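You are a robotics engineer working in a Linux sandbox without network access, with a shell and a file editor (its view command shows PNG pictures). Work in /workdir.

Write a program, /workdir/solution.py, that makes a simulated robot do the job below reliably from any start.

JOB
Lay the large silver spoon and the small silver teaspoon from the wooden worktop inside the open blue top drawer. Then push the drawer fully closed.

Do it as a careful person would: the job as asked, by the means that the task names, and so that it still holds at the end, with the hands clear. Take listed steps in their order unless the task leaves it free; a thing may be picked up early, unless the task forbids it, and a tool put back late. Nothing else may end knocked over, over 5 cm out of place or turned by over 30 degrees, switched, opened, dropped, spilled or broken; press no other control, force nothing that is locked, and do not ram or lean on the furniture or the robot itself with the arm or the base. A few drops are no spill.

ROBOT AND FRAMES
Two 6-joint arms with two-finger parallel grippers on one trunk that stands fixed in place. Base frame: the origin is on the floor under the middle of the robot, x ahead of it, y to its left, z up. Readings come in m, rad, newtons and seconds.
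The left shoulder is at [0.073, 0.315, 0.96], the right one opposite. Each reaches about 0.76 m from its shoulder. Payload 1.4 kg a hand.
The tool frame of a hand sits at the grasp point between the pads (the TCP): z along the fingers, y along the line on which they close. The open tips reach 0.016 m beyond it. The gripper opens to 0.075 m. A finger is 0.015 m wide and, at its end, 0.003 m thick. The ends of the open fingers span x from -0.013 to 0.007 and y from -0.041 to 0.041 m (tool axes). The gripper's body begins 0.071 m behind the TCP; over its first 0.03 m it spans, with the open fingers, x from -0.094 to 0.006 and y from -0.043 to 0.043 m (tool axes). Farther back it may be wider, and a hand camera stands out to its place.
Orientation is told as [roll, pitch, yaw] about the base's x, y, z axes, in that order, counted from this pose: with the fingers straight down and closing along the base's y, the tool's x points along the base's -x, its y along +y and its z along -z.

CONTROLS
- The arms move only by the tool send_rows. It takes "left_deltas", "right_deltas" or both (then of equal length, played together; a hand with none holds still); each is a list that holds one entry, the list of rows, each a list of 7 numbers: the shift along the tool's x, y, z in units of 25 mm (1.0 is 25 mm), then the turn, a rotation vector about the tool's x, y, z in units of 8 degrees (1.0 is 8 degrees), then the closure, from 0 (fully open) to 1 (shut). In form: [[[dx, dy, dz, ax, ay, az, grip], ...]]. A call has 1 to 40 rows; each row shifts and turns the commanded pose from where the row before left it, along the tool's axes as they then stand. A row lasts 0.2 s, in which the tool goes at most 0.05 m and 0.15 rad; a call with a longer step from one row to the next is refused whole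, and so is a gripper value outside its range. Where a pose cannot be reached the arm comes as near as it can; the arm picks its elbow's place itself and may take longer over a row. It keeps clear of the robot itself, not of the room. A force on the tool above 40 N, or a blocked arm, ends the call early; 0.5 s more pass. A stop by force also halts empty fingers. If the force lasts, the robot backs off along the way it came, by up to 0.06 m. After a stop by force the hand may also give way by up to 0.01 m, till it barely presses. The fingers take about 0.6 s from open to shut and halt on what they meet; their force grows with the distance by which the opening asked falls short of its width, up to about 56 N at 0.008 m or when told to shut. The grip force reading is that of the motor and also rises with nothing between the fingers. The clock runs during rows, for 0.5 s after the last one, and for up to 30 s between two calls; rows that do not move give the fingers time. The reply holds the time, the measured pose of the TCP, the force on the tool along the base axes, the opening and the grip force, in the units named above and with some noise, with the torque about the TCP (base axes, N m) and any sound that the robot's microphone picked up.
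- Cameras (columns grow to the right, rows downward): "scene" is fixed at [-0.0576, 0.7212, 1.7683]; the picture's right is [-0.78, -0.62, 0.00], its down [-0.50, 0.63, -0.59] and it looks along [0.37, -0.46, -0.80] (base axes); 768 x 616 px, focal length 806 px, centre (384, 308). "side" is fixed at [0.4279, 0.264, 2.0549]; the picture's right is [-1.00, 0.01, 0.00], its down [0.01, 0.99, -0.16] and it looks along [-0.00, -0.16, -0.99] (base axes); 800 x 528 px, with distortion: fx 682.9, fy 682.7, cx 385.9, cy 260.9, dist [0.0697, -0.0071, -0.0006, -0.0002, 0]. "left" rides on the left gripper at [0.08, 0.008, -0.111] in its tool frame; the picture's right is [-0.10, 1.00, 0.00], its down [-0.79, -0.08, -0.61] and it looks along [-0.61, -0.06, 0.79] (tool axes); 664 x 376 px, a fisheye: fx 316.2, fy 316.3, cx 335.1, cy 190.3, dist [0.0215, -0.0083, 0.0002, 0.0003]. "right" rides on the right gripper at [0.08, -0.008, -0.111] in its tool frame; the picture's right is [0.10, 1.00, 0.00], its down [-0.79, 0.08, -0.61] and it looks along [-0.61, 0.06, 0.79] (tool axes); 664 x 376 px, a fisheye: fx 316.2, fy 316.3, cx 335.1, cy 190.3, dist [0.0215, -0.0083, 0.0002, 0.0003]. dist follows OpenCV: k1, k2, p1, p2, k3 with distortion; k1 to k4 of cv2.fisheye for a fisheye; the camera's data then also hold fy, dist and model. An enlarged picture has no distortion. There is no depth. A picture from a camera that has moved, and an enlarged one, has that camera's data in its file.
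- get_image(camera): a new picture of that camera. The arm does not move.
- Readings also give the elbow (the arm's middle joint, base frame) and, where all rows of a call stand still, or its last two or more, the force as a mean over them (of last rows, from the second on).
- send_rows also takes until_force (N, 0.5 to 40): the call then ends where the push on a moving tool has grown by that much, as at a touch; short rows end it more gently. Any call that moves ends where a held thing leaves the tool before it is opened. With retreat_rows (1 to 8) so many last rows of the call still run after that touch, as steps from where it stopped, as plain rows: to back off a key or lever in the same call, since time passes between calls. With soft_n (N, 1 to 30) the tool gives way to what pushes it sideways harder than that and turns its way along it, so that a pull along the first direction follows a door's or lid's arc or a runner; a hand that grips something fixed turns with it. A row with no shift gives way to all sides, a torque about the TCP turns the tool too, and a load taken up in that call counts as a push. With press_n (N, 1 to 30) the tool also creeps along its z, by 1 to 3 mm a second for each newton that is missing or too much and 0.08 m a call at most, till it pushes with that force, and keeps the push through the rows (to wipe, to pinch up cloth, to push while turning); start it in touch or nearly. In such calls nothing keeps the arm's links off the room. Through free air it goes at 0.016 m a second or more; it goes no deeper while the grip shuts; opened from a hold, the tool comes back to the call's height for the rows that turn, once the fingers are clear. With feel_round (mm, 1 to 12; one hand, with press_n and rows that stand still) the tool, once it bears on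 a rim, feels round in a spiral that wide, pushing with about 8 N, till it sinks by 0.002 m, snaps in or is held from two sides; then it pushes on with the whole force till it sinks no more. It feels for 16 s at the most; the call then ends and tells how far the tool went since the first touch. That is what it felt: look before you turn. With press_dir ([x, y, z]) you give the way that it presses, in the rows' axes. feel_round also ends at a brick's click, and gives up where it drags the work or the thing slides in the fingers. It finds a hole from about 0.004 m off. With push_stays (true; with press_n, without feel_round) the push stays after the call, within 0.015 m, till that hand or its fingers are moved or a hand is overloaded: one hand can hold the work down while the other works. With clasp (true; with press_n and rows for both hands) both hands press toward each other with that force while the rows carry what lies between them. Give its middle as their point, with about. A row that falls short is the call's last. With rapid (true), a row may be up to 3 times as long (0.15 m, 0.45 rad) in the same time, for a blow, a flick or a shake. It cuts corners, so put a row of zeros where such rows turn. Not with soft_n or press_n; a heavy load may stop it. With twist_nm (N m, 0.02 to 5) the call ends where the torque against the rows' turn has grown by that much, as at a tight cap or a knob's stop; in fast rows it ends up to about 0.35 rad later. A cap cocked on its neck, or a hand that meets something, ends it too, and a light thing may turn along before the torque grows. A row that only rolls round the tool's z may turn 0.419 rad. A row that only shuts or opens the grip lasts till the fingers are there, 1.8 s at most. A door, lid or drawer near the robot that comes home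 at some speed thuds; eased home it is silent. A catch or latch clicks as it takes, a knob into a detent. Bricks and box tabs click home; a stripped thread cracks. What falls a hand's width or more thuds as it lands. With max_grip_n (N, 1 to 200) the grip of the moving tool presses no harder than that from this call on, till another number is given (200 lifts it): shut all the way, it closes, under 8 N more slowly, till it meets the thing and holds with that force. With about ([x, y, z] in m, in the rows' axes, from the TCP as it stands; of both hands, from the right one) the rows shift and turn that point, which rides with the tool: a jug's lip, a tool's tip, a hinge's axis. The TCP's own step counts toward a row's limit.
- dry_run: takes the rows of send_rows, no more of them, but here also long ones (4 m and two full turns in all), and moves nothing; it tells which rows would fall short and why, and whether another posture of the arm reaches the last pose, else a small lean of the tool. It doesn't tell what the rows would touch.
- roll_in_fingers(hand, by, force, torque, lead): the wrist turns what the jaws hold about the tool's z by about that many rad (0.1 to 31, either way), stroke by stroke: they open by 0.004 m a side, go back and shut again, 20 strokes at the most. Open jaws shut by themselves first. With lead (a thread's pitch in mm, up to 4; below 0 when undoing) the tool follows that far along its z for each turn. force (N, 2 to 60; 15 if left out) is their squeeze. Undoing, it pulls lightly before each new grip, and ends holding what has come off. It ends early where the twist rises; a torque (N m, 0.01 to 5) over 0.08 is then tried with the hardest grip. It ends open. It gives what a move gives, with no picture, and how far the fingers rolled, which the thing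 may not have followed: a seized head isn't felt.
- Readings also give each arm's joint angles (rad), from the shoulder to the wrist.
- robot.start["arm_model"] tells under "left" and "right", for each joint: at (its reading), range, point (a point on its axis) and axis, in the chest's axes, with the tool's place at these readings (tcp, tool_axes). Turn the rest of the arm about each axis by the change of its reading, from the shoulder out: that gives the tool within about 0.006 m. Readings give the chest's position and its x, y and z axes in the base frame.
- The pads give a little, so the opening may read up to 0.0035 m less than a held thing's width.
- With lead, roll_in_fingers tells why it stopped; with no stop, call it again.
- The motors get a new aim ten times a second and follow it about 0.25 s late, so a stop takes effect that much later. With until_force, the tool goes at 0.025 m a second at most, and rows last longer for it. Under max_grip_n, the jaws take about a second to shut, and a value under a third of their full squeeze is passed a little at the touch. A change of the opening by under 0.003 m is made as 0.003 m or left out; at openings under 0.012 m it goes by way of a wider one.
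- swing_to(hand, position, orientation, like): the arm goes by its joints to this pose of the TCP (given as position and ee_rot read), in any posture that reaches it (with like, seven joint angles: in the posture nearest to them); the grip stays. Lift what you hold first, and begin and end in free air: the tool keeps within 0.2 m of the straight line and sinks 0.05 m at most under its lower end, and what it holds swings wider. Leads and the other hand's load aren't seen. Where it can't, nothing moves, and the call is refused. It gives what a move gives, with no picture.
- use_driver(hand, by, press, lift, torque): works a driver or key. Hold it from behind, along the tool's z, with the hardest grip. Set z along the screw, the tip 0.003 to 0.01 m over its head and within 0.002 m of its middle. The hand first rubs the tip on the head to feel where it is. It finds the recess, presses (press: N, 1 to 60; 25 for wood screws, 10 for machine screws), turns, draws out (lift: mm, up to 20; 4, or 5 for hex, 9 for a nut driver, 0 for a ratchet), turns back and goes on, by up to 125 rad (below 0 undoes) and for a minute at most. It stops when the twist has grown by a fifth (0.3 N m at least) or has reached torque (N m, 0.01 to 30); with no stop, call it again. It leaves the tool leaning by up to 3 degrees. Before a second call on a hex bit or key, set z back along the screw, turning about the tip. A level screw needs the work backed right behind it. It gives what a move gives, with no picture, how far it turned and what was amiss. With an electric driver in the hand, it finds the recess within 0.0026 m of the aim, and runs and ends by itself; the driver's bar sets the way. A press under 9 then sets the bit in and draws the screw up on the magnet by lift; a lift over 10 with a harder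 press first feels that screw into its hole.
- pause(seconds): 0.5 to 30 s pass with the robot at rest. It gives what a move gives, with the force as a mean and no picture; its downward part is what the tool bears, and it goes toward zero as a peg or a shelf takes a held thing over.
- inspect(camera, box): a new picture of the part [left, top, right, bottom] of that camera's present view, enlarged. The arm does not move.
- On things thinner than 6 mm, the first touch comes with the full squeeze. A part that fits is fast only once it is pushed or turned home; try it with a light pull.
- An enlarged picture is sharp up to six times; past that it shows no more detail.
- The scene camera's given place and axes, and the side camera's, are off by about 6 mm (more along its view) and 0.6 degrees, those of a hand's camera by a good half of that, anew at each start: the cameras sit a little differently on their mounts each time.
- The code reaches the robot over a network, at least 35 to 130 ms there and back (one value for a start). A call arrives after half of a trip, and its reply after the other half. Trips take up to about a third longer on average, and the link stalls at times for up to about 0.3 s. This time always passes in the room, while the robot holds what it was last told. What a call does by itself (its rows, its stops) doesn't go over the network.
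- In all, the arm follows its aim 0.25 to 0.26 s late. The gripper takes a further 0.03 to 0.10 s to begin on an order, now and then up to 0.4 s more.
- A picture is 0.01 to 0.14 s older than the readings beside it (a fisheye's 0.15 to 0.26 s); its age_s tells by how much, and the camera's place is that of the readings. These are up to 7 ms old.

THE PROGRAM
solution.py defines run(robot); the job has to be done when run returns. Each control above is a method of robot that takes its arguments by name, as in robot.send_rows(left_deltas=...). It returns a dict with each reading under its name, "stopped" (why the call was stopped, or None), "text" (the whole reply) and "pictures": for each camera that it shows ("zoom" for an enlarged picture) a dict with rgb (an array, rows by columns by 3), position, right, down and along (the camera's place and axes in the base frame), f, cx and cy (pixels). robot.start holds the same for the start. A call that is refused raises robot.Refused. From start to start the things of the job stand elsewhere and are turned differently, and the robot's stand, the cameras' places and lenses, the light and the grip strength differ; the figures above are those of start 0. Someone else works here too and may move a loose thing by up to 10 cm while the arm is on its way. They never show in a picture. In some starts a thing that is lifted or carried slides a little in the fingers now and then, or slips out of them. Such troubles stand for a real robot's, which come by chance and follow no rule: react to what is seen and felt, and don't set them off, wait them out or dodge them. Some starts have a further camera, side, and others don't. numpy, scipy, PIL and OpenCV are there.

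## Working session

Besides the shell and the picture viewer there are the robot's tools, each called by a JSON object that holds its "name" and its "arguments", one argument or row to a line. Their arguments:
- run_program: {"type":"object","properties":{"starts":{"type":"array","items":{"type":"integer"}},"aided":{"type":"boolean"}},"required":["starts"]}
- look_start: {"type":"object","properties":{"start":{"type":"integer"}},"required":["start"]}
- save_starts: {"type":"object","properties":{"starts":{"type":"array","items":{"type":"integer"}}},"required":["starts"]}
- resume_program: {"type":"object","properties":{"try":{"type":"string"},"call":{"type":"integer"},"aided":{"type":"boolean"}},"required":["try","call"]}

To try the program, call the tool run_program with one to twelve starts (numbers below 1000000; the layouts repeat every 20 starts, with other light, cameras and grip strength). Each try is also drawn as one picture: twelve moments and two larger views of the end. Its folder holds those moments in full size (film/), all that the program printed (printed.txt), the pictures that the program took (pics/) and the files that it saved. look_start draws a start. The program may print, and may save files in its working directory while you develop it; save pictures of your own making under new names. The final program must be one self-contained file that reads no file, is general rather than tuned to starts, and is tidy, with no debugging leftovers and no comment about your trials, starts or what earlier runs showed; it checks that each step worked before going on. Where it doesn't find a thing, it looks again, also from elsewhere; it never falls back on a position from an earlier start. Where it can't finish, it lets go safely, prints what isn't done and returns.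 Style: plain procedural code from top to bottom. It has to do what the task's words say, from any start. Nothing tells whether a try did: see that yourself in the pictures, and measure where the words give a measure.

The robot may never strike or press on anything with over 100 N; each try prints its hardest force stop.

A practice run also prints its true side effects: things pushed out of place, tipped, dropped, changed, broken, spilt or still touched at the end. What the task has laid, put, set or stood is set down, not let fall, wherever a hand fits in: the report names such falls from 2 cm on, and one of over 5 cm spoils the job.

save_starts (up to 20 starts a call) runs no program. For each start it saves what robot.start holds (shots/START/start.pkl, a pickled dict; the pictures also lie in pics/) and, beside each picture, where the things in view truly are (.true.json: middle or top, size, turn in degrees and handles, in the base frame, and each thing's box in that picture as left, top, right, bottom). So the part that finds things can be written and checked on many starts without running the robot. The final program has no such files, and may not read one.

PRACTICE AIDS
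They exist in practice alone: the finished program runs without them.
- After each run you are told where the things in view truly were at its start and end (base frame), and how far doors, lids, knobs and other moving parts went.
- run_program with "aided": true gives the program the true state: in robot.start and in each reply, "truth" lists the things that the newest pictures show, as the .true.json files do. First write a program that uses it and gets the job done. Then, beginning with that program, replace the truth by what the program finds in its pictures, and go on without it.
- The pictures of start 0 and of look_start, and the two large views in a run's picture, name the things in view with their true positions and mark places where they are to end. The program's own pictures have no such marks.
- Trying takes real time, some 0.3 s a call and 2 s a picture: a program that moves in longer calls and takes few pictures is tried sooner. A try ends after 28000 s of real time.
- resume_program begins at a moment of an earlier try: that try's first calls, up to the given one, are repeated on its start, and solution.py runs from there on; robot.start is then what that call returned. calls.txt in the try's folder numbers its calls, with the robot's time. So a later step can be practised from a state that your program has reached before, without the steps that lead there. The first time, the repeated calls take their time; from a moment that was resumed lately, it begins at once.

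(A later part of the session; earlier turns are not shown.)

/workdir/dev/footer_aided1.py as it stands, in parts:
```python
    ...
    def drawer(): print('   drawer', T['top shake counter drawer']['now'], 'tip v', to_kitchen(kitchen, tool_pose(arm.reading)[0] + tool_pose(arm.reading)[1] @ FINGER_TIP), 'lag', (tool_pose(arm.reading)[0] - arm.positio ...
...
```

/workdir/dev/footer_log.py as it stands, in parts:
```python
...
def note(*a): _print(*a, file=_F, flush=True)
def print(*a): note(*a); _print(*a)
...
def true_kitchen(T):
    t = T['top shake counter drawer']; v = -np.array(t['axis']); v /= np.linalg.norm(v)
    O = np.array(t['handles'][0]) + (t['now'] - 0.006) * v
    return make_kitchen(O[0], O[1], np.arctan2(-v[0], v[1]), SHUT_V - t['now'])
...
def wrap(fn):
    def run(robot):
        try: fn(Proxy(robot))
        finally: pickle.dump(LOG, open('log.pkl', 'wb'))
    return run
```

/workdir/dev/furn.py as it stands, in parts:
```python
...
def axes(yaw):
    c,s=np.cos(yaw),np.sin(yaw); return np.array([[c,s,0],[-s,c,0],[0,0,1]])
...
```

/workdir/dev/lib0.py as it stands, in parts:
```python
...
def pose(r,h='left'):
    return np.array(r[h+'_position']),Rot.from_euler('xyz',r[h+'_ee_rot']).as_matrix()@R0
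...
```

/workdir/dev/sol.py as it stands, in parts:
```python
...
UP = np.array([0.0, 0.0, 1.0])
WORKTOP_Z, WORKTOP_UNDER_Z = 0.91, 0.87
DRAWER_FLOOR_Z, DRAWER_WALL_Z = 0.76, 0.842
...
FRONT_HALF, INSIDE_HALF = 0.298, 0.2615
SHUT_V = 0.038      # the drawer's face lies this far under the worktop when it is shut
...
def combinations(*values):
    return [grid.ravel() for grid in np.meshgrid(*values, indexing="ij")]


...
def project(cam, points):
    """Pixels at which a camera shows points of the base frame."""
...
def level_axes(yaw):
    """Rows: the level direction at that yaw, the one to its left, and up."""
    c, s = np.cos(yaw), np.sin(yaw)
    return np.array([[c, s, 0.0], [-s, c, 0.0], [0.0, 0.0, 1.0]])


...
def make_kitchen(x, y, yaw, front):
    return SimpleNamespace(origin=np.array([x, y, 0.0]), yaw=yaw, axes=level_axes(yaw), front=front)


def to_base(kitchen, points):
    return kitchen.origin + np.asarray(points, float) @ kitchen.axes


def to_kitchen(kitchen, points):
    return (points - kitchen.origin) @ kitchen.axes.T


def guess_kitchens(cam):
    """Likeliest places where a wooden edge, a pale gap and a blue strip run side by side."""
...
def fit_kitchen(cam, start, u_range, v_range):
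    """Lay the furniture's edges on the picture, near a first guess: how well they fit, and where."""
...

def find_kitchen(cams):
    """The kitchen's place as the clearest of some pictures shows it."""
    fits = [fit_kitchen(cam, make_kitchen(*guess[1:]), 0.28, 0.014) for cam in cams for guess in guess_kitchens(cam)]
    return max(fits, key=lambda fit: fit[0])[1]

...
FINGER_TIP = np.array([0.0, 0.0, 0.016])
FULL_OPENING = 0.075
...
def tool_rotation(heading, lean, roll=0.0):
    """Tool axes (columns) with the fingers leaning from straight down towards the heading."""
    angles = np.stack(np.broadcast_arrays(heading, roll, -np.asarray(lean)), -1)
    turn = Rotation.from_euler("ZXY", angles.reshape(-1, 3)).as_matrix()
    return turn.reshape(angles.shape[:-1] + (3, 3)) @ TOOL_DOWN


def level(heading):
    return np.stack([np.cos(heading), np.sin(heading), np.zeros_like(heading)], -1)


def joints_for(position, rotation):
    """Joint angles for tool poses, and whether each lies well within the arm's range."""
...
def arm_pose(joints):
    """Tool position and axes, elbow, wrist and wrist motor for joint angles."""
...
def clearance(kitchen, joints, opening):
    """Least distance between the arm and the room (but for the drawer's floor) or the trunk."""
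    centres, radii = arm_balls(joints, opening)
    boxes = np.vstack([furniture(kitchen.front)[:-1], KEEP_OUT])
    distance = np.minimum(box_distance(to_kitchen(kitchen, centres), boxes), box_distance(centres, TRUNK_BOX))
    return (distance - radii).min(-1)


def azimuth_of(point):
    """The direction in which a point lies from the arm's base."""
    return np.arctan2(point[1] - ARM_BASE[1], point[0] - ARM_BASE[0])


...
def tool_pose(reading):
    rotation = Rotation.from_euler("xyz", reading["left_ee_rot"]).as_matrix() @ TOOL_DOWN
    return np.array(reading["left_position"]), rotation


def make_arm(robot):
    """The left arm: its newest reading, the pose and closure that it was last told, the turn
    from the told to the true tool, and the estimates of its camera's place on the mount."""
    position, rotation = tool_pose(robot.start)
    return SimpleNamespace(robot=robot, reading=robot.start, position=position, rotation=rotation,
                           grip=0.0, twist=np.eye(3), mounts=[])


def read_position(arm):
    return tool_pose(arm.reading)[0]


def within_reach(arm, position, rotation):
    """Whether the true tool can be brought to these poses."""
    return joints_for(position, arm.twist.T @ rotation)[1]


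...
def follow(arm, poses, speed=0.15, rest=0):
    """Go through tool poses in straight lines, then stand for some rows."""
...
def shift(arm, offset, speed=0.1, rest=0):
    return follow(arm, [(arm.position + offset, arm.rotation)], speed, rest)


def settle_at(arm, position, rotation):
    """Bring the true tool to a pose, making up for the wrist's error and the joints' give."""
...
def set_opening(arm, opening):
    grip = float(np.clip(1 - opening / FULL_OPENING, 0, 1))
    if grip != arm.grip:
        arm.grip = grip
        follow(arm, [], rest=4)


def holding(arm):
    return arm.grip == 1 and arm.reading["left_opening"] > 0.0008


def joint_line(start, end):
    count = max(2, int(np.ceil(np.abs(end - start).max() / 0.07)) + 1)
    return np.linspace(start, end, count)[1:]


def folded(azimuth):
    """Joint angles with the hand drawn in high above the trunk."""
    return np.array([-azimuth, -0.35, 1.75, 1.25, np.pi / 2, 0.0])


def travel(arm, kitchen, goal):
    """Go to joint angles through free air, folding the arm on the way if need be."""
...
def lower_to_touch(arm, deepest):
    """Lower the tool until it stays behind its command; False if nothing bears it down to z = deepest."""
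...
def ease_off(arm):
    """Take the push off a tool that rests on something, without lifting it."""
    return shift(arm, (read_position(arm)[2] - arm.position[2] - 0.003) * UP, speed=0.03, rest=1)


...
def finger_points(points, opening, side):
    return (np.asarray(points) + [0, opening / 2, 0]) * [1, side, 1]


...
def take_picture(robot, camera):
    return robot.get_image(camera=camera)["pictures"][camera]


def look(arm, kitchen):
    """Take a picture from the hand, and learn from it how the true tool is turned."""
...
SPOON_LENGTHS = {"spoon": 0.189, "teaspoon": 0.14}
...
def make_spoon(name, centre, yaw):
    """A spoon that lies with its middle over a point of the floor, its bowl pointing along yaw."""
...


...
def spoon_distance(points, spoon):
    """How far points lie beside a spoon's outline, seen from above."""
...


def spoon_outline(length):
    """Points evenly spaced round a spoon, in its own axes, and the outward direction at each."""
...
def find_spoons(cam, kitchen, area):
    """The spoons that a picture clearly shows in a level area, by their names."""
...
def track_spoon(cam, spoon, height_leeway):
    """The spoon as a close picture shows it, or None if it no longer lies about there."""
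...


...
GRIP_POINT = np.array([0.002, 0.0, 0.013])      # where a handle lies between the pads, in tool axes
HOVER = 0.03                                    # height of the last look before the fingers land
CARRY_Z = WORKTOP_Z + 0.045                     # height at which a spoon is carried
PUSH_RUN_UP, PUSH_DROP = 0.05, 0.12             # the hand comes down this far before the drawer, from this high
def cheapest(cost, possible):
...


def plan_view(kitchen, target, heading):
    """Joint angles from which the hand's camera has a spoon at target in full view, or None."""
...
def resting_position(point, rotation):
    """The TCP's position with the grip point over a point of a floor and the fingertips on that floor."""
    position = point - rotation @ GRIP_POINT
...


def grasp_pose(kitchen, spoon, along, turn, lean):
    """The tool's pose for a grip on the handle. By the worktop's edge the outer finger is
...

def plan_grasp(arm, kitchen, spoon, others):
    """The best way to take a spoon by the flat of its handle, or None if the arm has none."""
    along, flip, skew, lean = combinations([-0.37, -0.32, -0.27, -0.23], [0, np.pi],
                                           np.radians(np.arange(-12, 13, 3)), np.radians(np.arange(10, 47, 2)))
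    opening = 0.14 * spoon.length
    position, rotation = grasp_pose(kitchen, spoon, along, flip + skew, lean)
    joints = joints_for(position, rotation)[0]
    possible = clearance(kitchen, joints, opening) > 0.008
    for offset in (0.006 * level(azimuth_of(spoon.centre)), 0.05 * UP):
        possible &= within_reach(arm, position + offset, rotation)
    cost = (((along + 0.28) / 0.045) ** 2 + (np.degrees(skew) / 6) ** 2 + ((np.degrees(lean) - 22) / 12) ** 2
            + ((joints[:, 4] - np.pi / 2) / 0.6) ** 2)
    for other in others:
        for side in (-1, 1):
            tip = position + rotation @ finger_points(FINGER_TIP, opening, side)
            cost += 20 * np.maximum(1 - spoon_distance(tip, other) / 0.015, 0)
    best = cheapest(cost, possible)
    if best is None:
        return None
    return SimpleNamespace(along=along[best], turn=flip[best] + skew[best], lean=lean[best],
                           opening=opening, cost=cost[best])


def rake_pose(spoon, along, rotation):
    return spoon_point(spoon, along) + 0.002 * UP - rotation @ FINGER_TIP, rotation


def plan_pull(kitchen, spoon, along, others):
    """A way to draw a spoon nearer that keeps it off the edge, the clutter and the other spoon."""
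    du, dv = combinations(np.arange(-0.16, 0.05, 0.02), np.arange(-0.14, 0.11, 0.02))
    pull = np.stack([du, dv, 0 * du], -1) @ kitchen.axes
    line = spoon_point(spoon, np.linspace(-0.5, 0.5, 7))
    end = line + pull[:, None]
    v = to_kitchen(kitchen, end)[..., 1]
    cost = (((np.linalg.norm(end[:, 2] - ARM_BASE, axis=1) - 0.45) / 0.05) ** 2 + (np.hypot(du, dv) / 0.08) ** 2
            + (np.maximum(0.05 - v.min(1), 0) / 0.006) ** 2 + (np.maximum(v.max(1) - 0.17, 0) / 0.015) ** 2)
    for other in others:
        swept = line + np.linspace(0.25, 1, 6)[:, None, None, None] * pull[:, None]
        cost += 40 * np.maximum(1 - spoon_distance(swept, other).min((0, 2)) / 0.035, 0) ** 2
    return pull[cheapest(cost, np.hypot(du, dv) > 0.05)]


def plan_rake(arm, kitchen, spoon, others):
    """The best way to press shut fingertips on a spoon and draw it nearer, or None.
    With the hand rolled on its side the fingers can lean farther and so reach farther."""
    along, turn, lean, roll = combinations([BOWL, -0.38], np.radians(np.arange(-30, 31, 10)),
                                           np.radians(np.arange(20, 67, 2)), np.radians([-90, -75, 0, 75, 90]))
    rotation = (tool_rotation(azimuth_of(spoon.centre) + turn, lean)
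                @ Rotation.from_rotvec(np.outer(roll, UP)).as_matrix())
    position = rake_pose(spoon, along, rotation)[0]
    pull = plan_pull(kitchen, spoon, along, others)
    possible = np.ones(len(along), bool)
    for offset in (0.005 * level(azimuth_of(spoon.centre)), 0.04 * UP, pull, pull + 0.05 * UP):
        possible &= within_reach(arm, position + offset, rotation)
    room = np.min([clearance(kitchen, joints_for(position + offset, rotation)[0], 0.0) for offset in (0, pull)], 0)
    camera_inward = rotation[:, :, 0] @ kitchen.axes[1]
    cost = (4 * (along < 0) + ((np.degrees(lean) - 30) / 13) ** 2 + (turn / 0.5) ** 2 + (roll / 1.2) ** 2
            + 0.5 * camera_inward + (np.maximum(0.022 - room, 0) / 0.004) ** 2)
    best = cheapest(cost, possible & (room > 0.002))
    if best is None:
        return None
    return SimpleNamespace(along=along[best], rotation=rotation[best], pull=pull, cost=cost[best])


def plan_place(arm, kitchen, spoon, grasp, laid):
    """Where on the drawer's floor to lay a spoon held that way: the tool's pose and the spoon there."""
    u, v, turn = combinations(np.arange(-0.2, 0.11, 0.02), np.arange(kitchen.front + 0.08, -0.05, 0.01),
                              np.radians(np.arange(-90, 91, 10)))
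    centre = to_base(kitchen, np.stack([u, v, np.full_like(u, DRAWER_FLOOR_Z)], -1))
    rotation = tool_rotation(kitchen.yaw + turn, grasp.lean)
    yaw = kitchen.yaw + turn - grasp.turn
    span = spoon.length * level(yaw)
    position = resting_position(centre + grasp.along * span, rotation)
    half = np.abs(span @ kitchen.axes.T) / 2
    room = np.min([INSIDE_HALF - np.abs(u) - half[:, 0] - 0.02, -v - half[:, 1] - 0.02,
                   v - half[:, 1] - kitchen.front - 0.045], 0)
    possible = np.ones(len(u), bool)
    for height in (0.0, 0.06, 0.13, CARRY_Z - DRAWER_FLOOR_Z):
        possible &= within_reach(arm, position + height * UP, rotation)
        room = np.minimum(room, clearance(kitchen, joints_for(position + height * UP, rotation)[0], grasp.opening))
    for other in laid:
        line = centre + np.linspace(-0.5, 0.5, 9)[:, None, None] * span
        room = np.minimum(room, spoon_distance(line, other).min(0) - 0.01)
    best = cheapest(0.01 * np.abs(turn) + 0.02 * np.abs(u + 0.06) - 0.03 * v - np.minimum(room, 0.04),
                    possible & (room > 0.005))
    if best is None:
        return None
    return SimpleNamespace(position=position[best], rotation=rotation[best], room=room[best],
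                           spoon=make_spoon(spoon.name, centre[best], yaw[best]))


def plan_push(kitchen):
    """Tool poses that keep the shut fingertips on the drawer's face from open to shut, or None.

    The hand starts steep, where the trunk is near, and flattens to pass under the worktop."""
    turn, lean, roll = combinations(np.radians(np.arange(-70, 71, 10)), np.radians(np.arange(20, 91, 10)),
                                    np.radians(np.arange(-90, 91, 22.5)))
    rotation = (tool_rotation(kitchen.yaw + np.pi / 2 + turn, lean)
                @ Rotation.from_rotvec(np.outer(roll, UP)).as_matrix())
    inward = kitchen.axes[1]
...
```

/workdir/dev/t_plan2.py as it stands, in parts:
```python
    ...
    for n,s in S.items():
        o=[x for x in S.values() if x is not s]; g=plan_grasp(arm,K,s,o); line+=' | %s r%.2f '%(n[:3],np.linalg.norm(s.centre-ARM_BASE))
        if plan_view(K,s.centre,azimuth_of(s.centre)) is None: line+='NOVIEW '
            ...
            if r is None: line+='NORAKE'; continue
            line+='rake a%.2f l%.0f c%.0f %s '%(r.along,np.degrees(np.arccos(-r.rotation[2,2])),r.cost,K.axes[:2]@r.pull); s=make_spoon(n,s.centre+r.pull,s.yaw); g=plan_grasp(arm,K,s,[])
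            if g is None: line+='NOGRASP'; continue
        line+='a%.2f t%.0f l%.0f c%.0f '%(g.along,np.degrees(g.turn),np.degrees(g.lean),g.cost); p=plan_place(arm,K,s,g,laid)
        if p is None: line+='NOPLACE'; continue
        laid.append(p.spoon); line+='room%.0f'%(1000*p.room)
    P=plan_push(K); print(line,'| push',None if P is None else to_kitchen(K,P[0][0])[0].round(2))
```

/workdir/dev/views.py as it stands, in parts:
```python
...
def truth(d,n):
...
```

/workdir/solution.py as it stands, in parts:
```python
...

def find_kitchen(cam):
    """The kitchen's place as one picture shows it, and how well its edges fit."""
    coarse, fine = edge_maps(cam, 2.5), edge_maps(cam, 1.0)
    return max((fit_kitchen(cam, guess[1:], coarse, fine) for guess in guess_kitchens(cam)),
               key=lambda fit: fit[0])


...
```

```bash
cd /workdir/dev; python3 - <<'E'
s=open('parts/50_plan.py').read()
a=s.index('def plan_grasp'); b=s.index('def rake_pose')
c=s.index('def plan_place'); d=s.index('def plan_push')
place='''def plan_place(arm, kitchen, spoon, grasp, laid):
    """Where on the drawer's floor to lay a spoon held that way, and the room around it and the arm."""
    u, v, turn = combinations(np.arange(-0.2, 0.11, 0.02), np.arange(kitchen.front + 0.08, -0.05, 0.01),
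                              np.radians(np.arange(-90, 91, 10)))
    centre = to_base(kitchen, np.stack([u, v, np.full_like(u, DRAWER_FLOOR_Z)], -1))
    rotation = tool_rotation(kitchen.yaw + turn, grasp.lean)
    yaw = kitchen.yaw + turn - grasp.turn
    span = spoon.length * level(yaw)
    position = resting_position(centre + grasp.along * span, rotation)
    half = np.abs(span @ kitchen.axes.T) / 2
    room = np.min([INSIDE_HALF - np.abs(u) - half[:, 0] - 0.02, -v - half[:, 1] - 0.02,
                   v - half[:, 1] - kitchen.front - 0.045], 0)
    for other in laid:
        line = centre + np.linspace(-0.5, 0.5, 9)[:, None, None] * span
        room = np.minimum(room, spoon_distance(line, other).min(0) - 0.01)
    for height in (CARRY_Z - DRAWER_FLOOR_Z, 0.0, 0.06, 0.13):
        room[~within_reach(arm, position + height * UP, rotation)] = 0.0
        left = room > 0.005
        joints = joints_for(position[left] + height * UP, rotation[left])[0]
        room[left] = np.minimum(room[left], clearance(kitchen, joints, grasp.opening))
    best = cheapest(0.01 * np.abs(turn) + 0.02 * np.abs(u + 0.06) - 0.03 * v - np.minimum(room, 0.04), room > 0.005)
    if best is None:
        return None
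    return SimpleNamespace(position=position[best], rotation=rotation[best], room=room[best],
                           spoon=make_spoon(spoon.name, centre[best], yaw[best]))


'''
grasp='''def plan_grasp(arm, kitchen, spoon, others, laid):
    """The best way to take a spoon by the flat of its handle and lay it in the drawer, or None."""
    along, flip, skew, lean = combinations([-0.37, -0.32, -0.27, -0.23], [0, np.pi],
                                           np.radians(np.arange(-12, 13, 3)), np.radians(np.arange(10, 47, 2)))
    opening = 0.14 * spoon.length
    position, rotation = grasp_pose(kitchen, spoon, along, flip + skew, lean)
    joints = joints_for(position, rotation)[0]
    possible = clearance(kitchen, joints, opening) > 0.008
    for offset in (0.006 * level(azimuth_of(spoon.centre)), 0.05 * UP):
        possible &= within_reach(arm, position + offset, rotation)
    cost = (((along + 0.28) / 0.045) ** 2 + (np.degrees(skew) / 6) ** 2 + ((np.degrees(lean) - 22) / 12) ** 2
            + ((joints[:, 4] - np.pi / 2) / 0.6) ** 2)
    for other in others:
        for side in (-1, 1):
            tip = position + rotation @ finger_points(FINGER_TIP, opening, side)
            cost += 20 * np.maximum(1 - spoon_distance(tip, other) / 0.015, 0)
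    best = None
    while possible.any():
        pick = cheapest(cost, possible)
        if best and cost[pick] >= best.cost:
            break
        possible &= (lean != lean[pick]) | (flip != flip[pick])
        grasp = SimpleNamespace(along=along[pick], turn=flip[pick] + skew[pick], lean=lean[pick], opening=opening)
        grasp.place = plan_place(arm, kitchen, spoon, grasp, laid)
        if grasp.place:
            grasp.cost = cost[pick] + (max(0.036 - grasp.place.room, 0) / 0.008) ** 2
            best = grasp if not best or grasp.cost < best.cost else best
    return best


'''
mid=s[b:c].replace("def plan_pull(kitchen, spoon, along, others):","def plan_pull(kitchen, spoon, others):").replace("    return pull[cheapest(cost, np.hypot(du, dv) > 0.05)]","    best = cheapest(cost, np.hypot(du, dv) > 0.05)\n    return pull[best], cost[best]").replace("pull = plan_pull(kitchen, spoon, along, others)","pull, pull_cost = plan_pull(kitchen, spoon, others)").replace("pull=pull, cost=cost[best])","pull=pull, cost=cost[best] + pull_cost)").replace('keeps it off the edge, the clutter and the other spoon."""','keeps it off the edge, the clutter and the other spoon,\n    and its cost."""')
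s=s[:a]+place+grasp+mid+s[d:]
open('parts/50_plan.py','w').write(s)
s=open('t_plan2.py').read()
s=s.replace("plan_grasp(arm,K,s,o)","plan_grasp(arm,K,s,o,laid)").replace("plan_grasp(arm,K,s,[])","plan_grasp(arm,K,s,[],laid)").replace("p=plan_place(arm,K,s,g,laid)","p=g.place").replace("P=plan_push(K); print(line,'| push',None if P is None else to_kitchen(K,P[0][0])[0].round(2))","print(line)")
open('t_plan2.py','w').write(s)
E
cat > parts/60_job.py <<'E'


# ---------------------------------------------------------------- looking around

def locate_drawer(arm):
    """The kitchen's place as a fixed camera finds it and the hand's camera confirms it, or None."""
    for camera in ("scene", "side", "scene", "left"):
        if camera in arm.robot.start["pictures"]:
            guess = find_kitchen(take_picture(arm.robot, camera))
            travel(arm, guess, folded(azimuth_of(to_base(guess, [0, guess.front / 2, 0]))))
            score, kitchen = fit_kitchen(look(arm, guess), guess, 0.14, 0.042)
            if score > 0.085:
                return kitchen
    return None


def worktop_area():
    return np.array([[-0.52, -0.02, WORKTOP_Z + 0.004], [0.1, 0.28, WORKTOP_Z + 0.004]])


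def drawer_area(kitchen):
    return np.array([[-0.25, kitchen.front + 0.03, DRAWER_FLOOR_Z + 0.004], [0.25, 0.08, DRAWER_FLOOR_Z + 0.004]])


def spoons_in_view(arm, kitchen, area, target, heading):
    """Look at a target from along a heading: the spoons seen in an area."""
    joints = plan_view(kitchen, target, heading)
    if joints is None:
        return {}
    set_opening(arm, FULL_OPENING)
    travel(arm, kitchen, joints)
    return find_spoons(look(arm, kitchen), kitchen, area)


def search(arm, kitchen, area, places, names):
    """Look at one place (u, v) of an area after another until the named spoons are found."""
    found = {}
    for place in places:
        target = to_base(kitchen, [*place, area[0, 2]])
        seen = spoons_in_view(arm, kitchen, area, target, azimuth_of(target))
        found.update({name: seen[name] for name in names if name in seen})
        if len(found) == len(names):
            break
    return found


# ---------------------------------------------------------------- handling a spoon

def hover_over(arm, kitchen, spoon, pose_for):
    """Steer the hand by its camera to just above a pose on the spoon.
    Returns the spoon as it was last seen, or None if it is no longer there."""
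    position, rotation = pose_for(spoon)
    approach = joints_for(position + 0.05 * UP, arm.twist.T @ rotation)[0]
    if not follow(arm, zip(*arm_pose(joint_line(joints_for(arm.position, arm.rotation)[0], approach))[:2])):
        return None
    for _ in range(3):
        if not settle_at(arm, position + HOVER * UP, rotation):
            return None
        spoon = track_spoon(look(arm, kitchen), spoon, 0.004)
        if spoon is None:
            return None
        position, rotation = pose_for(spoon)
        if np.linalg.norm((position - read_position(arm))[:2]) < 0.007:
            break
    return spoon


def land(arm, position, rotation):
    """Come down at a pose until the fingertips touch."""
    return settle_at(arm, position + 0.022 * UP, rotation) and lower_to_touch(arm, position[2] - 0.025)


def rise(arm, height):
    """Take the hand straight up to a height of the TCP."""
    return shift(arm, max(height - arm.position[2], 0.01) * UP, speed=0.07, rest=1)


def grip_spoon(arm, kitchen, spoon, grasp):
    """Set the fingers down on both sides of the handle and shut them. True if they hold it."""
    def pose_for(spoon):
        return grasp_pose(kitchen, spoon, grasp.along, grasp.turn, grasp.lean)

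    set_opening(arm, grasp.opening)
    spoon = hover_over(arm, kitchen, spoon, pose_for)
    for slack in (1.0, 1.3, 2.0):
        if spoon is None or not land(arm, *pose_for(spoon)) or not ease_off(arm):
            return False
        view = look(arm, kitchen)
        position, rotation = view["tool"]
        spoon.centre[2] += position[2] - pose_for(spoon)[0][2]
        spoon = track_spoon(view, spoon, 0.002)
        if spoon is None:
            return False
        along, across, _ = np.abs(level_axes(spoon.yaw) @ (pose_for(spoon)[0] - position))
        if along < 0.06 * spoon.length * slack and across < 0.002 * slack:
            set_opening(arm, 0.0)
            return holding(arm)
        shift(arm, 0.022 * UP, speed=0.05)
    return False


def lay_spoon(arm, kitchen, grasp):
    """Carry the held spoon low over the worktop into the drawer and set it down.
    True if it stayed in the fingers until it lay on the drawer's floor."""
    place = grasp.place
    above = place.position + (CARRY_Z - DRAWER_FLOOR_Z) * UP
    path = [(above, place.rotation), (place.position + 0.06 * UP, place.rotation)]
    carried = rise(arm, above[2]) and holding(arm)
    u, v, z = to_kitchen(kitchen, arm.position)
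    if u < -0.18:
        path.insert(0, (to_base(kitchen, [-0.16, min(v, 0.03), z]), place.rotation))
    carried = carried and follow(arm, [(position, arm.twist.T @ rotation) for position, rotation in path], speed=0.1)
    if not holding(arm):
        return False
    touched = lower_to_touch(arm, place.position[2] - 0.03)
    on_floor = carried and touched and holding(arm) and read_position(arm)[2] < place.position[2] + 0.03
    ease_off(arm)
    set_opening(arm, grasp.opening)
    return on_floor


def rake_spoon(arm, kitchen, spoon, rake):
    """Press the shut fingertips on a spoon and draw it nearer."""
    def pose_for(spoon):
        return rake_pose(spoon, rake.along, rake.rotation)

    set_opening(arm, 0.0)
    spoon = hover_over(arm, kitchen, spoon, pose_for)
    if spoon is not None and land(arm, *pose_for(spoon)):
        shift(arm, rake.pull, speed=0.05)


def plan_step(arm, kitchen, spoon, lying, laid):
    """What to do with a spoon: a grasp or else a rake (the other is None), and its cost."""
    others = [other for other in lying.values() if other is not spoon]
    grasp = plan_grasp(arm, kitchen, spoon, others, laid.values())
    rake = None if grasp and grasp.cost < 14 else plan_rake(arm, kitchen, spoon, others)
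    if rake:
        return SimpleNamespace(spoon=spoon, grasp=None, rake=rake, cost=14 + rake.cost)
    return SimpleNamespace(spoon=spoon, grasp=grasp, rake=None, cost=grasp.cost if grasp else np.inf)


def work_on_spoon(arm, kitchen, lying, laid):
    """Look closely at the handiest of the lying spoons, then draw it nearer or lay it in the drawer."""
    step = min((plan_step(arm, kitchen, spoon, lying, laid) for spoon in lying.values()), key=lambda step: step.cost)
    name = step.spoon.name
    heading = step.spoon.yaw + step.grasp.turn if step.grasp else azimuth_of(step.spoon.centre)
    seen = spoons_in_view(arm, kitchen, worktop_area(), step.spoon.centre, heading)
    if name not in seen:
        return
    step = plan_step(arm, kitchen, seen[name], {**lying, name: seen[name]}, laid)
    if step.rake:
        rake_spoon(arm, kitchen, step.spoon, step.rake)
    elif step.grasp and grip_spoon(arm, kitchen, step.spoon, step.grasp):
        place = step.grasp.place
        if lay_spoon(arm, kitchen, step.grasp):
            laid[name] = place.spoon
        rise(arm, min(arm.position[2] + 0.13, CARRY_Z))
        laid.update(spoons_in_view(arm, kitchen, drawer_area(kitchen), place.spoon.centre, place.spoon.yaw + step.grasp.turn))
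        return
    rise(arm, CARRY_Z + 0.02)


def lay_spoons(arm, kitchen):
    """Get both spoons into the drawer. Returns the names of those that aren't seen or felt to be there."""
    worktop_places = [(-0.12, 0.09), (-0.25, 0.08), (-0.03, 0.13), (-0.17, 0.18), (-0.36, 0.12)]
    drawer_places = [(-0.1, -0.1), (0.05, -0.12), (-0.15, -0.18), (-0.1, -0.02)]
    laid = {}
    for _ in range(16):
        missing = [name for name in SPOON_LENGTHS if name not in laid]
        if not missing:
            break
        lying = search(arm, kitchen, worktop_area(), worktop_places, missing)
        unseen = [name for name in missing if name not in lying]
        if unseen:
            laid.update(search(arm, kitchen, drawer_area(kitchen), drawer_places, unseen))
        if lying:
            work_on_spoon(arm, kitchen, lying, laid)
    return [name for name in SPOON_LENGTHS if name not in laid]


# ---------------------------------------------------------------- shutting the drawer

def push_home(arm, kitchen):
    """Push on in small steps until the drawer gives no more. True if it stopped at its shut place."""
    inward, clicked = kitchen.axes[1], "click" in arm.reading["text"]
    for _ in range(24):
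        before = read_position(arm)
        pushing = shift(arm, 0.006 * inward, speed=0.02)
        clicked |= "click" in arm.reading["text"]
        position, rotation = tool_pose(arm.reading)
        lag, progress = (arm.position - position) @ inward, (position - before) @ inward
        if not pushing or (progress < 0.003 and lag > (0.014 if clicked else 0.034)):
            break
    return clicked or to_kitchen(kitchen, position + rotation @ FINGER_TIP)[1] > SHUT_V - 0.008


def shut_drawer(arm, kitchen):
    """Push the drawer's face with the shut fingertips, then take the hand away. True if it is shut."""
    poses = plan_push(kitchen)
    if poses is None:
        return False
    inward = kitchen.axes[1]
    position, rotation = poses[0]
    run_up = [(position - PUSH_RUN_UP * inward + height * UP, rotation) for height in (PUSH_DROP, 0.0)]
    set_opening(arm, 0.0)
    shut = False
    if travel(arm, kitchen, joints_for(*run_up[0])[0]) and follow(arm, run_up[1:], speed=0.1):
        follow(arm, poses[:-1] + [(poses[-1][0] - 0.025 * inward, poses[-1][1])], speed=0.06)
        shut = push_home(arm, kitchen)
    way_back = [pose for pose in poses[::-1] if (pose[0] - read_position(arm)) @ inward < -0.01]
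    follow(arm, way_back + run_up[::-1], speed=0.12)
    return shut


def run(robot):
    arm = make_arm(robot)
    rise(arm, 1.0)
    kitchen = locate_drawer(arm)
    if kitchen is None:
        print("Not done: the open drawer was not found; nothing was moved.")
        return
    missing = lay_spoons(arm, kitchen)
    if missing:
        print(f"Not done: the {' and the '.join(missing)} could not be laid in the drawer, which is left open.")
    elif not shut_drawer(arm, kitchen):
        print("Not done: both spoons lie in the drawer, but it could not be pushed shut.")
    else:
        print("Done: both spoons lie in the drawer and it is shut.")
    travel(arm, kitchen, folded(azimuth_of(arm.position)))
E
python3 - <<'E'
s=open('parts/20_drawer.py').read()
a=s.index('def find_kitchen')
s=s[:a]+'''def find_kitchen(cam):
    """The kitchen's place as one picture shows it."""
    fits = [fit_kitchen(cam, make_kitchen(*guess[1:]), 0.28, 0.014) for guess in guess_kitchens(cam)]
    return max(fits, key=lambda fit: fit[0])[1]
'''
open('parts/20_drawer.py','w').write(s)
E
cat > footer_trace.py <<'E'


# ---- development only: tracing
_run = run; _S = SimpleNamespace(robot=None, view=None, n=0, D=[], arm=None, kitchen=None)
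def _sp(s):
    if s is None: return 'None'
    out = '%s k%s y%.1f' % (s.name[:3], np.round(to_kitchen(_S.kitchen, s.centre) * 1000).astype(int), np.degrees(s.yaw - _S.kitchen.yaw) % 360)
    if hasattr(s, 'score'): out += ' s%.2f(%.2f %.2f %.2f)' % (s.score, s.end, s.stem, s.bowl)
    t = _S.robot.truth.get(s.name)
    if t: out += ' err%s %.1f' % (np.round(level_axes(s.yaw)[:2] @ (s.centre - t['centre']) * 1000).astype(int), (np.degrees(s.yaw) - t['yaw'] + 180) % 360 - 180)
    return out
def _truth():
    return ' '.join('%s k%s y%.0f t%s' % (n[:3], np.round(to_kitchen(_S.kitchen, np.array(t['centre'])) * 1000).astype(int), (t['yaw'] - np.degrees(_S.kitchen.yaw)) % 360, t.get('tilt')) for n, t in _S.robot.truth.items() if n in SPOON_LENGTHS and _S.kitchen)
def _overlay(cam, spoons, tag):
    im = cam['rgb'][:, :, ::-1].copy()
    for s in spoons:
        for q in project(cam, s.centre + spoon_outline(s.length)[0] @ level_axes(s.yaw))[::2]:
            if np.abs(q).max() < 5000: cv2.circle(im, tuple(np.int32(np.round(q))), 1, (0, 0, 255) if s.name == 'spoon' else (255, 0, 0), -1)
    cv2.imwrite('ov_%03d_%s.jpg' % (_S.robot.n, tag), im)
def _hook(name, after):
    f = globals()[name]
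    def g(*a):
        r = f(*a); after(r, *a); return r
    g.__name__ = name; globals()[name] = g
def _look(view, arm, kitchen):
    _S.view, _S.kitchen = view, kitchen
    note('   look twist', np.round(np.degrees(Rotation.from_matrix(arm.twist).as_rotvec()), 1), 'mount', np.round(arm.mounts[-1] * 1000, 1), _truth())
def _keep(kind, cam, **kw):
    c = dict(cam); c['jpg'] = cv2.imencode('.png', c.pop('rgb'))[1]; c['mask'] = cv2.imencode('.png', c['mask'])[1]
    _S.D.append(dict(kind=kind, n=_S.robot.n, cam=c, kitchen=vars(_S.kitchen), truth={k: dict(v) for k, v in _S.robot.truth.items()}, **kw))
def _find(r, cam, kitchen, area):
    note('FIND', 'top' if area[0, 2] > 0.85 else 'drawer', ' | '.join(map(_sp, r.values()))); _overlay(cam, r.values(), 'find'); _keep('find', cam, area=area, found={k: dict(vars(v)) for k, v in r.items()})
_last = []
_hook('fit_spoon', lambda r, *a: _last.__setitem__(slice(None), [r]))
def _track(r, cam, spoon, h):
    f = _last[0]; tip = cam['tool'][0] + cam['tool'][1] @ GRIP_POINT
    note('TRACK', 'LOST' if r is None else 'ok', _sp(f), 'step', np.round(level_axes(f.yaw) @ (f.centre - spoon.centre) * 1000, 1), 'tip', np.round(level_axes(f.yaw) @ (tip - f.centre) / [f.length, .001, .001], 2))
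    _overlay(cam, [f], 'track'); _keep('track', cam, guess={k: np.copy(v) if k == 'centre' else v for k, v in vars(spoon).items()}, h=h, ok=r is not None)
_hook('look', _look); _hook('find_spoons', _find); _hook('track_spoon', _track)
def _kit(r, cam, start, ur, vr):
    T = _S.robot.truth; e = ''
    if 'top shake counter drawer' in T:
        K = true_kitchen(T); e = 'err %s %.1f' % (np.round(to_kitchen(K, r[1].origin)[:2] * 1000), np.degrees(r[1].yaw - K.yaw))
    note('KITCHEN %.3f' % r[0], r[1].origin[:2], '%.1f front %.3f' % (np.degrees(r[1].yaw), r[1].front), e)
_hook('fit_kitchen', _kit)
def _step(r, arm, kitchen, spoon, lying, laid):
    g, k = r.grasp, r.rake
    note('PLAN', spoon.name, 'cost %.1f' % r.cost, 'grasp a%.2f t%.0f l%.0f room %.3f to %s' % (g.along, np.degrees(g.turn), np.degrees(g.lean), g.place.room, _sp(g.place.spoon).split(' err')[0]) if g else 'rake a%.2f l%.0f pull %s' % (k.along, np.degrees(np.arccos(-k.rotation[2, 2])), kitchen.axes[:2] @ k.pull) if k else None)
_hook('plan_step', _step)
_EV = []
def _event(name):
    def after(r, arm, *a):
        note('EVENT', name, r, 'o%.4f' % arm.reading['left_opening'], _truth()); _EV.append('%s%s' % (name[:4], {True: '+', False: '-', None: ''}[None if r is None else bool(r)]))
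    _hook(name, after)
for _n in ('grip_spoon', 'lay_spoon', 'rake_spoon', 'push_home'): _event(_n)
def _main(robot):
    _S.robot = robot
    try: _run(robot)
    finally:
        print(' '.join(_EV), 'calls', robot.n, 't', robot.last['t']); pickle.dump(_S.D, open('views.pkl', 'wb'))
run = wrap(_main)
E
cat > build.sh <<'E'
cd /workdir/dev; cat parts/*.py > sol.py
if [ "$1" = final ]; then cp sol.py ../solution.py; else cat parts/*.py footer_log.py footer_trace.py > ../solution.py; fi
E
sh build.sh; time python3 t_plan2.py | sed -n '3p;10,20p'
```

```text
 2 | spo r0.49 a-0.27 t180 l28 c0 room40 | tea r0.52 a-0.27 t180 l38 c3 room30
 9 | spo r0.65 a-0.27 t3 l40 c3 room32 | tea r0.69 rake a0.33 l40 c10 [-0.16 -0.04] a-0.27 t180 l40 c3 room30
10 | spo r0.61 a-0.37 t12 l46 c13 room42 | tea r0.47 a-0.27 t3 l28 c1 room44
11 | spo r0.62 a-0.27 t0 l46 c9 room19 | tea r0.61 rake a0.33 l32 c6 [-0.14  0.04] a-0.27 t180 l46 c9 room20
12 | spo r0.71 rake a0.33 l40 c13 [-0.16 -0.02] a-0.27 t180 l42 c3 room44 | tea r0.57 a-0.27 t183 l42 c5 room25
13 | spo r0.58 a-0.27 t3 l42 c4 room41 | tea r0.61 rake a0.33 l34 c6 [-0.12 -0.02] a-0.27 t183 l42 c4 room45
14 | spo r0.38 a-0.27 t180 l20 c0 room44 | tea r0.43 a-0.27 t0 l20 c0 room40
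15 | spo r0.60 a-0.27 t0 l40 c3 room33 | tea r0.59 a-0.27 t189 l46 c7 room30
16 | spo r0.59 rake a0.33 l30 c5 [-0.14  0.04] a-0.27 t183 l36 c2 room47 | tea r0.42 a-0.27 t0 l26 c1 room37
17 | spo r0.73 rake a-0.38 l48 c36 [-0.02  0.06] NOGRASP | tea r0.59 rake a0.33 l32 c8 [-0.14  0.06] a-0.27 t180 l40 c3 room36
18 | spo r0.52 a-0.27 t0 l20 c0 room44 | tea r0.50 a-0.27 t183 l30 c1 room42
19 | spo r0.60 rake a0.33 l30 c6 [-0.14  0.04] a-0.27 t183 l30 c1 room42 | tea r0.55 a-0.27 t180 l46 c5 room32
real	0m8.789s
user	0m8.047s
sys	0m0.516s
```

{"name": "run_program", "arguments": {
  "starts": [200,211,214],
  "aided": true
}}

```text
start 200: the program ran to its end; ended at 167 s after 90 calls; force stops 0; side effects: none; picture: runs/013_start200/film.png
truly, at the start (base frame, m): spoon middle [0.582, 0.353, 0.919], turned 121.0 degrees; top shake counter drawer inside top [0.64, 0.168, 0.76], turned -45.0 degrees; teaspoon middle [0.553, 0.277, 0.917], turned 135.0 degrees; top shake counter drawer middle [0.593, 0.121, 0.778], slid to 0.32 (shut 0.0, open 0.475); gym towel middle [0.543, -0.324, 1.132], its own corners [[0.639, -0.222, 1.019], [0.444, -0.405, 1.032], [0.455, -0.423, 1.026], [0.645, -0.238, 1.037]], 12% lying open; shaker cup middle [0.622, 0.622, 0.985], turned 135.0 degrees
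truly, at the end (base frame, m): spoon middle [0.738, 0.315, 0.769], turned 146.0 degrees; teaspoon middle [0.772, 0.378, 0.767], turned 134.0 degrees; top shake counter drawer middle [0.819, 0.347, 0.778], slid to 0.0 (shut 0.0, open 0.475); gym towel middle [0.543, -0.324, 1.132], its own corners [[0.639, -0.222, 1.019], [0.444, -0.405, 1.032], [0.455, -0.423, 1.026], [0.645, -0.238, 1.037]], 12% lying open
truly, parts that move: top shake counter drawer slides from 0 (shut) to 475 (open) mm: 320 at the start, 0 to 320 on the way, 0 at the end; shake mixer power switch slides from 0 (shut) to 16 (open) mm: 0 at the start, 0 to 0 on the way, 0 at the end; second shake counter drawer slides from 0 (shut) to 475 (open) mm: 0 at the start, 0 to 0 on the way, 0 at the end; third shake counter drawer slides from 0 (shut) to 475 (open) mm: 0 at the start, 0 to 0 on the way, 0 at the end
Done: both spoons lie in the drawer and it is shut.
grip+ lay_+ grip+ lay_+ push+ calls 90 t 166.6

start 211: the program ran to its end; ended at 403 s after 231 calls; force stops 2, the hardest at 60 N; side effects: none; picture: runs/013_start211/film.png
truly, at the start (base frame, m): spoon middle [0.665, 0.199, 0.919], turned -42.0 degrees; top shake counter drawer inside top [0.71, -0.044, 0.76], turned -45.0 degrees; teaspoon middle [0.623, 0.065, 0.917], turned 135.0 degrees; top shake counter drawer middle [0.663, -0.091, 0.778], slid to 0.32 (shut 0.0, open 0.475); gym towel middle [0.614, -0.536, 1.132], its own corners [[0.709, -0.434, 1.019], [0.515, -0.617, 1.032], [0.526, -0.635, 1.026], [0.716, -0.45, 1.037]], 12% lying open; shaker cup middle [0.693, 0.41, 0.985], turned 135.0 degrees
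truly, at the end (base frame, m): spoon middle [0.643, -0.105, 0.768], turned -57.0 degrees; teaspoon middle [0.592, 0.187, 0.917], turned 124.0 degrees; top shake counter drawer middle [0.725, -0.03, 0.778], slid to 0.233 (shut 0.0, open 0.475); gym towel middle [0.614, -0.536, 1.132], its own corners [[0.709, -0.434, 1.019], [0.515, -0.617, 1.032], [0.526, -0.635, 1.026], [0.716, -0.45, 1.037]], 12% lying open; shaker lid middle [0.693, 0.41, 1.077], turned 135.0 degrees; shaker cup middle [0.693, 0.41, 0.985], turned 135.0 degrees
truly, parts that move: top shake counter drawer slides from 0 (shut) to 475 (open) mm: 320 at the start, 225.5 to 320 on the way, 233 at the end; shake mixer power switch slides from 0 (shut) to 16 (open) mm: 0 at the start, 0 to 0 on the way, 0 at the end; shake mixer cup holder turns from 0 (shut) to 360 (open) degrees: -0 at the start, -0 to -0 on the way, -0 at the end; second shake counter drawer slides from 0 (shut) to 475 (open) mm: 0 at the start, 0 to 0 on the way, 0 at the end
Done: both spoons lie in the drawer and it is shut.
grip- grip- grip- grip- grip- grip- grip- grip+ lay_+ rake grip+ lay_- push+ calls 231 t 403.2

start 214: the program ran to its end; ended at 186 s after 87 calls; force stops 0; side effects: none; picture: runs/013_start214/film.png
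truly, at the start (base frame, m): spoon middle [0.307, 0.582, 0.919], turned -180.0 degrees; top shake counter drawer inside top [0.483, 0.471, 0.76], turned 0.0 degrees; teaspoon middle [0.432, 0.511, 0.917], turned -6.0 degrees; top shake counter drawer middle [0.483, 0.405, 0.778], slid to 0.32 (shut 0.0, open 0.475); shaker cup middle [0.15, 0.78, 0.985], turned -180.0 degrees; shaker lid middle [0.15, 0.78, 1.077], turned -180.0 degrees; shaker cup middle [0.25, 0.8, 0.985], turned -180.0 degrees; shaker lid middle [0.25, 0.8, 1.077], turned -180.0 degrees; whey tablet middle [0.367, 0.715, 0.922], turned 180.0 degrees; whey tablet dish middle [0.39, 0.715, 0.917], turned 180.0 degrees; whey tablet middle [0.402, 0.695, 0.922], turned -130.0 degrees; whey tablet middle [0.401, 0.735, 0.922], turned -80.0 degrees; pot of basil middle [0.17, 0.96, 1.035], turned -180.0 degrees; shake mixer power switch middle [0.482, 0.81, 0.978], slid to 0.0 (shut 0.0, open 0.016)
truly, at the end (base frame, m): spoon middle [0.538, 0.755, 0.768], turned 0.0 degrees; teaspoon middle [0.444, 0.709, 0.767], turned 0.0 degrees; top shake counter drawer middle [0.483, 0.725, 0.778], slid to -0.0 (shut 0.0, open 0.475)
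truly, parts that move: top shake counter drawer slides from 0 (shut) to 475 (open) mm: 320 at the start, -0 to 320 on the way, -0 at the end; shake mixer power switch slides from 0 (shut) to 16 (open) mm: 0 at the start, 0 to 0 on the way, 0 at the end; second shake counter drawer slides from 0 (shut) to 475 (open) mm: 0 at the start, 0 to 0 on the way, 0 at the end; shake mixer cup holder turns from 0 (shut) to 360 (open) degrees: -0 at the start, -0 to -0 on the way, -0 at the end; third shake counter drawer slides from 0 (shut) to 475 (open) mm: 0 at the start, 0 to 0 on the way, 0 at the end
Done: both spoons lie in the drawer and it is shut.
grip+ lay_+ grip+ lay_- push+ calls 87 t 185.7
```

```bash
cd /workdir/runs; grep -v "^  #\|   look" 013_start200/trace.txt | cut -c1-210; echo; grep -v "^  #\|   look" 013_start214/trace.txt | grep -v "^PLAN\|KITCHEN" | cut -c1-210
```

```text
KITCHEN 0.205 [0.6595 0.1787] -45.2 front -0.287 err [ 6. 18.] -0.2
KITCHEN 0.049 [0.4686 0.7762] -85.4 front -0.465 err [-551.  306.] -40.4
KITCHEN 0.128 [0.6458 0.1778] -44.9 front -0.285 err [-3.  8.] 0.1
FIND top spo k[-173   77  908] y164.5 s0.60(0.58 0.52 0.63) err[4 3] -1.4 | tea k[-139    4  907] y179.5 s0.51(0.61 0.54 0.44) err[4 1] -0.3
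PLAN spoon cost 6.1 grasp a-0.27 t189 l42 room 0.043 to spo k[-60 -85 760] y171.0
PLAN teaspoon cost 1.1 grasp a-0.27 t183 l30 room 0.047 to tea k[-60 -95 760] y177.0
FIND top spo k[-174   76  913] y165.4 s0.58(0.55 0.61 0.56) err[5 5] -0.5 | tea k[-138    5  910] y179.9 s0.52(0.62 0.58 0.43) err[3 0] -0.0
PLAN teaspoon cost 1.2 grasp a-0.27 t180 l32 room 0.045 to tea k[-60 -95 760] y180.0
TRACK ok tea k[-137    1  909] y180.8 s0.06(0.27 0.53 -0.02) err[2 4] 1.0 step [-1.   3.4 -0.6] tip [-0.26 -2.77 36.27]
TRACK ok tea k[-137    1  908] y181.1 s0.21(0.28 0.51 0.10) err[2 3] 1.3 step [ 0.  -0.1  0.1] tip [-0.27  1.59  5.13]
EVENT grip_spoon True o0.0065 spo k[-169   79  919] y166 t0 tea k[-135    1  917] y178 t1
EVENT lay_spoon True o0.0196 spo k[-169   79  919] y166 t0 tea k[-53 -94 767] y179 t5
FIND drawer 
FIND top spo k[-173   78  909] y164.9 s0.60(0.58 0.52 0.63) err[4 2] -1.0
PLAN spoon cost 5.7 grasp a-0.27 t186 l44 room 0.040 to spo k[ -40 -155  760] y184.0
FIND top spo k[-170   79  911] y165.6 s0.59(0.56 0.62 0.58) err[2 0] -0.3
PLAN spoon cost 6.4 grasp a-0.27 t186 l46 room 0.040 to spo k[ -40 -155  760] y184.0
TRACK ok spo k[-171   81  911] y165.8 s0.08(0.57 0.63 0.00) err[ 3 -1] -0.1 step [ 1.3 -0.9 -1. ] tip [-0.28  2.1  34.1 ]
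TRACK ok spo k[-169   77  907] y168.3 s0.12(0.25 0.46 0.03) err[-1  2] 2.5 step [-3.4  3.1 -1.9] tip [-0.26 -0.82  7.82]
EVENT grip_spoon True o0.0097 spo k[-169   75  919] y171 t1 tea k[-53 -96 767] y178 t13
EVENT lay_spoon True o0.0267 spo k[ -32 -164  768] y190 t0 tea k[-53 -96 767] y178 t13
FIND drawer 
EVENT push_home True o0.0000 spo k[-31 162 769] y191 t17 tea k[-52 231 767] y179 t18
Done: both spoons lie in the drawer and it is shut.
grip+ lay_+ grip+ lay_+ push+ calls 90 t 166.6

FIND top spo k[-181   99  918] y180.1 s0.63(0.64 0.59 0.61) err[ 7 -1] -0.5
FIND top spo k[-186   98  921] y179.5 s0.63(0.51 0.63 0.68) err[12 -1] -1.1 | tea k[-61  31 918] y354.1 s0.60(0.60 0.52 0.63) err[-13   1] -0.6
FIND top tea k[-55  35 918] y354.2 s0.62(0.60 0.63 0.61) err[-8  6] -0.4
TRACK ok tea k[-54  35 917] y354.4 s0.59(0.53 0.63 0.57) err[-7  7] -0.2 step [ 1.4  0.7 -0.2] tip [-0.28 -1.28 38.9 ]
TRACK ok tea k[-53  35 916] y354.1 s0.57(0.56 0.64 0.53) err[-6  7] -0.6 step [1.1 0.1 1.6] tip [-0.27  0.19  2.93]
EVENT grip_spoon True o0.0072 spo k[-174   98  919] y181 t0 tea k[-48  27 917] y355 t0
EVENT lay_spoon True o0.0192 spo k[-174   98  919] y181 t0 tea k[-35 -98 767] y1 t0
FIND drawer tea k[-37 -93 761] y0.1 s0.50(0.58 0.51 0.43) err[-2  5] -0.5
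FIND top spo k[-181   99  919] y180.2 s0.63(0.64 0.60 0.62) err[ 7 -1] -0.4
FIND top spo k[-187  106  919] y180.4 s0.66(0.65 0.70 0.64) err[13 -8] -0.3
TRACK ok spo k[-184  107  920] y180.9 s0.08(0.64 0.68 0.00) err[10 -9] 0.3 step [-3.1 -1.2  0.8] tip [-0.25  2.35 37.84]
TRACK ok spo k[-181  107  917] y180.9 s0.55(0.65 0.74 0.43) err[  7 -10] 0.2 step [-2.5 -0.5  1.8] tip [-0.25  1.4   2.74]
EVENT grip_spoon True o0.0098 spo k[-174   97  919] y181 t0 tea k[-35 -98 767] y1 t0
EVENT lay_spoon False o0.0000 spo k[ 59 -58 769] y1 t17 tea k[-35 -98 767] y1 t0
FIND drawer tea k[-36 -98 762] y0.0 s0.60(0.60 0.48 0.65) err[-1  0] -0.6
FIND top 
FIND top 
FIND top 
FIND top tea k[-60 290 916] y272.3 s0.44(0.47 0.20 0.54) err[-389  -10] -88.3
FIND top 
FIND drawer tea k[-37 -96 761] y0.0 s0.48(0.54 0.39 0.48) err[-2  2] -0.6
FIND drawer spo k[ 57 -57 763] y359.3 s0.44(0.55 0.38 0.40) err[-2  1] -1.3
EVENT push_home True o0.0000 spo k[ 55 273 768] y1 t14 tea k[-38 226 767] y1 t13
Done: both spoons lie in the drawer and it is shut.
grip+ lay_+ grip+ lay_- push+ calls 87 t 185.7
```

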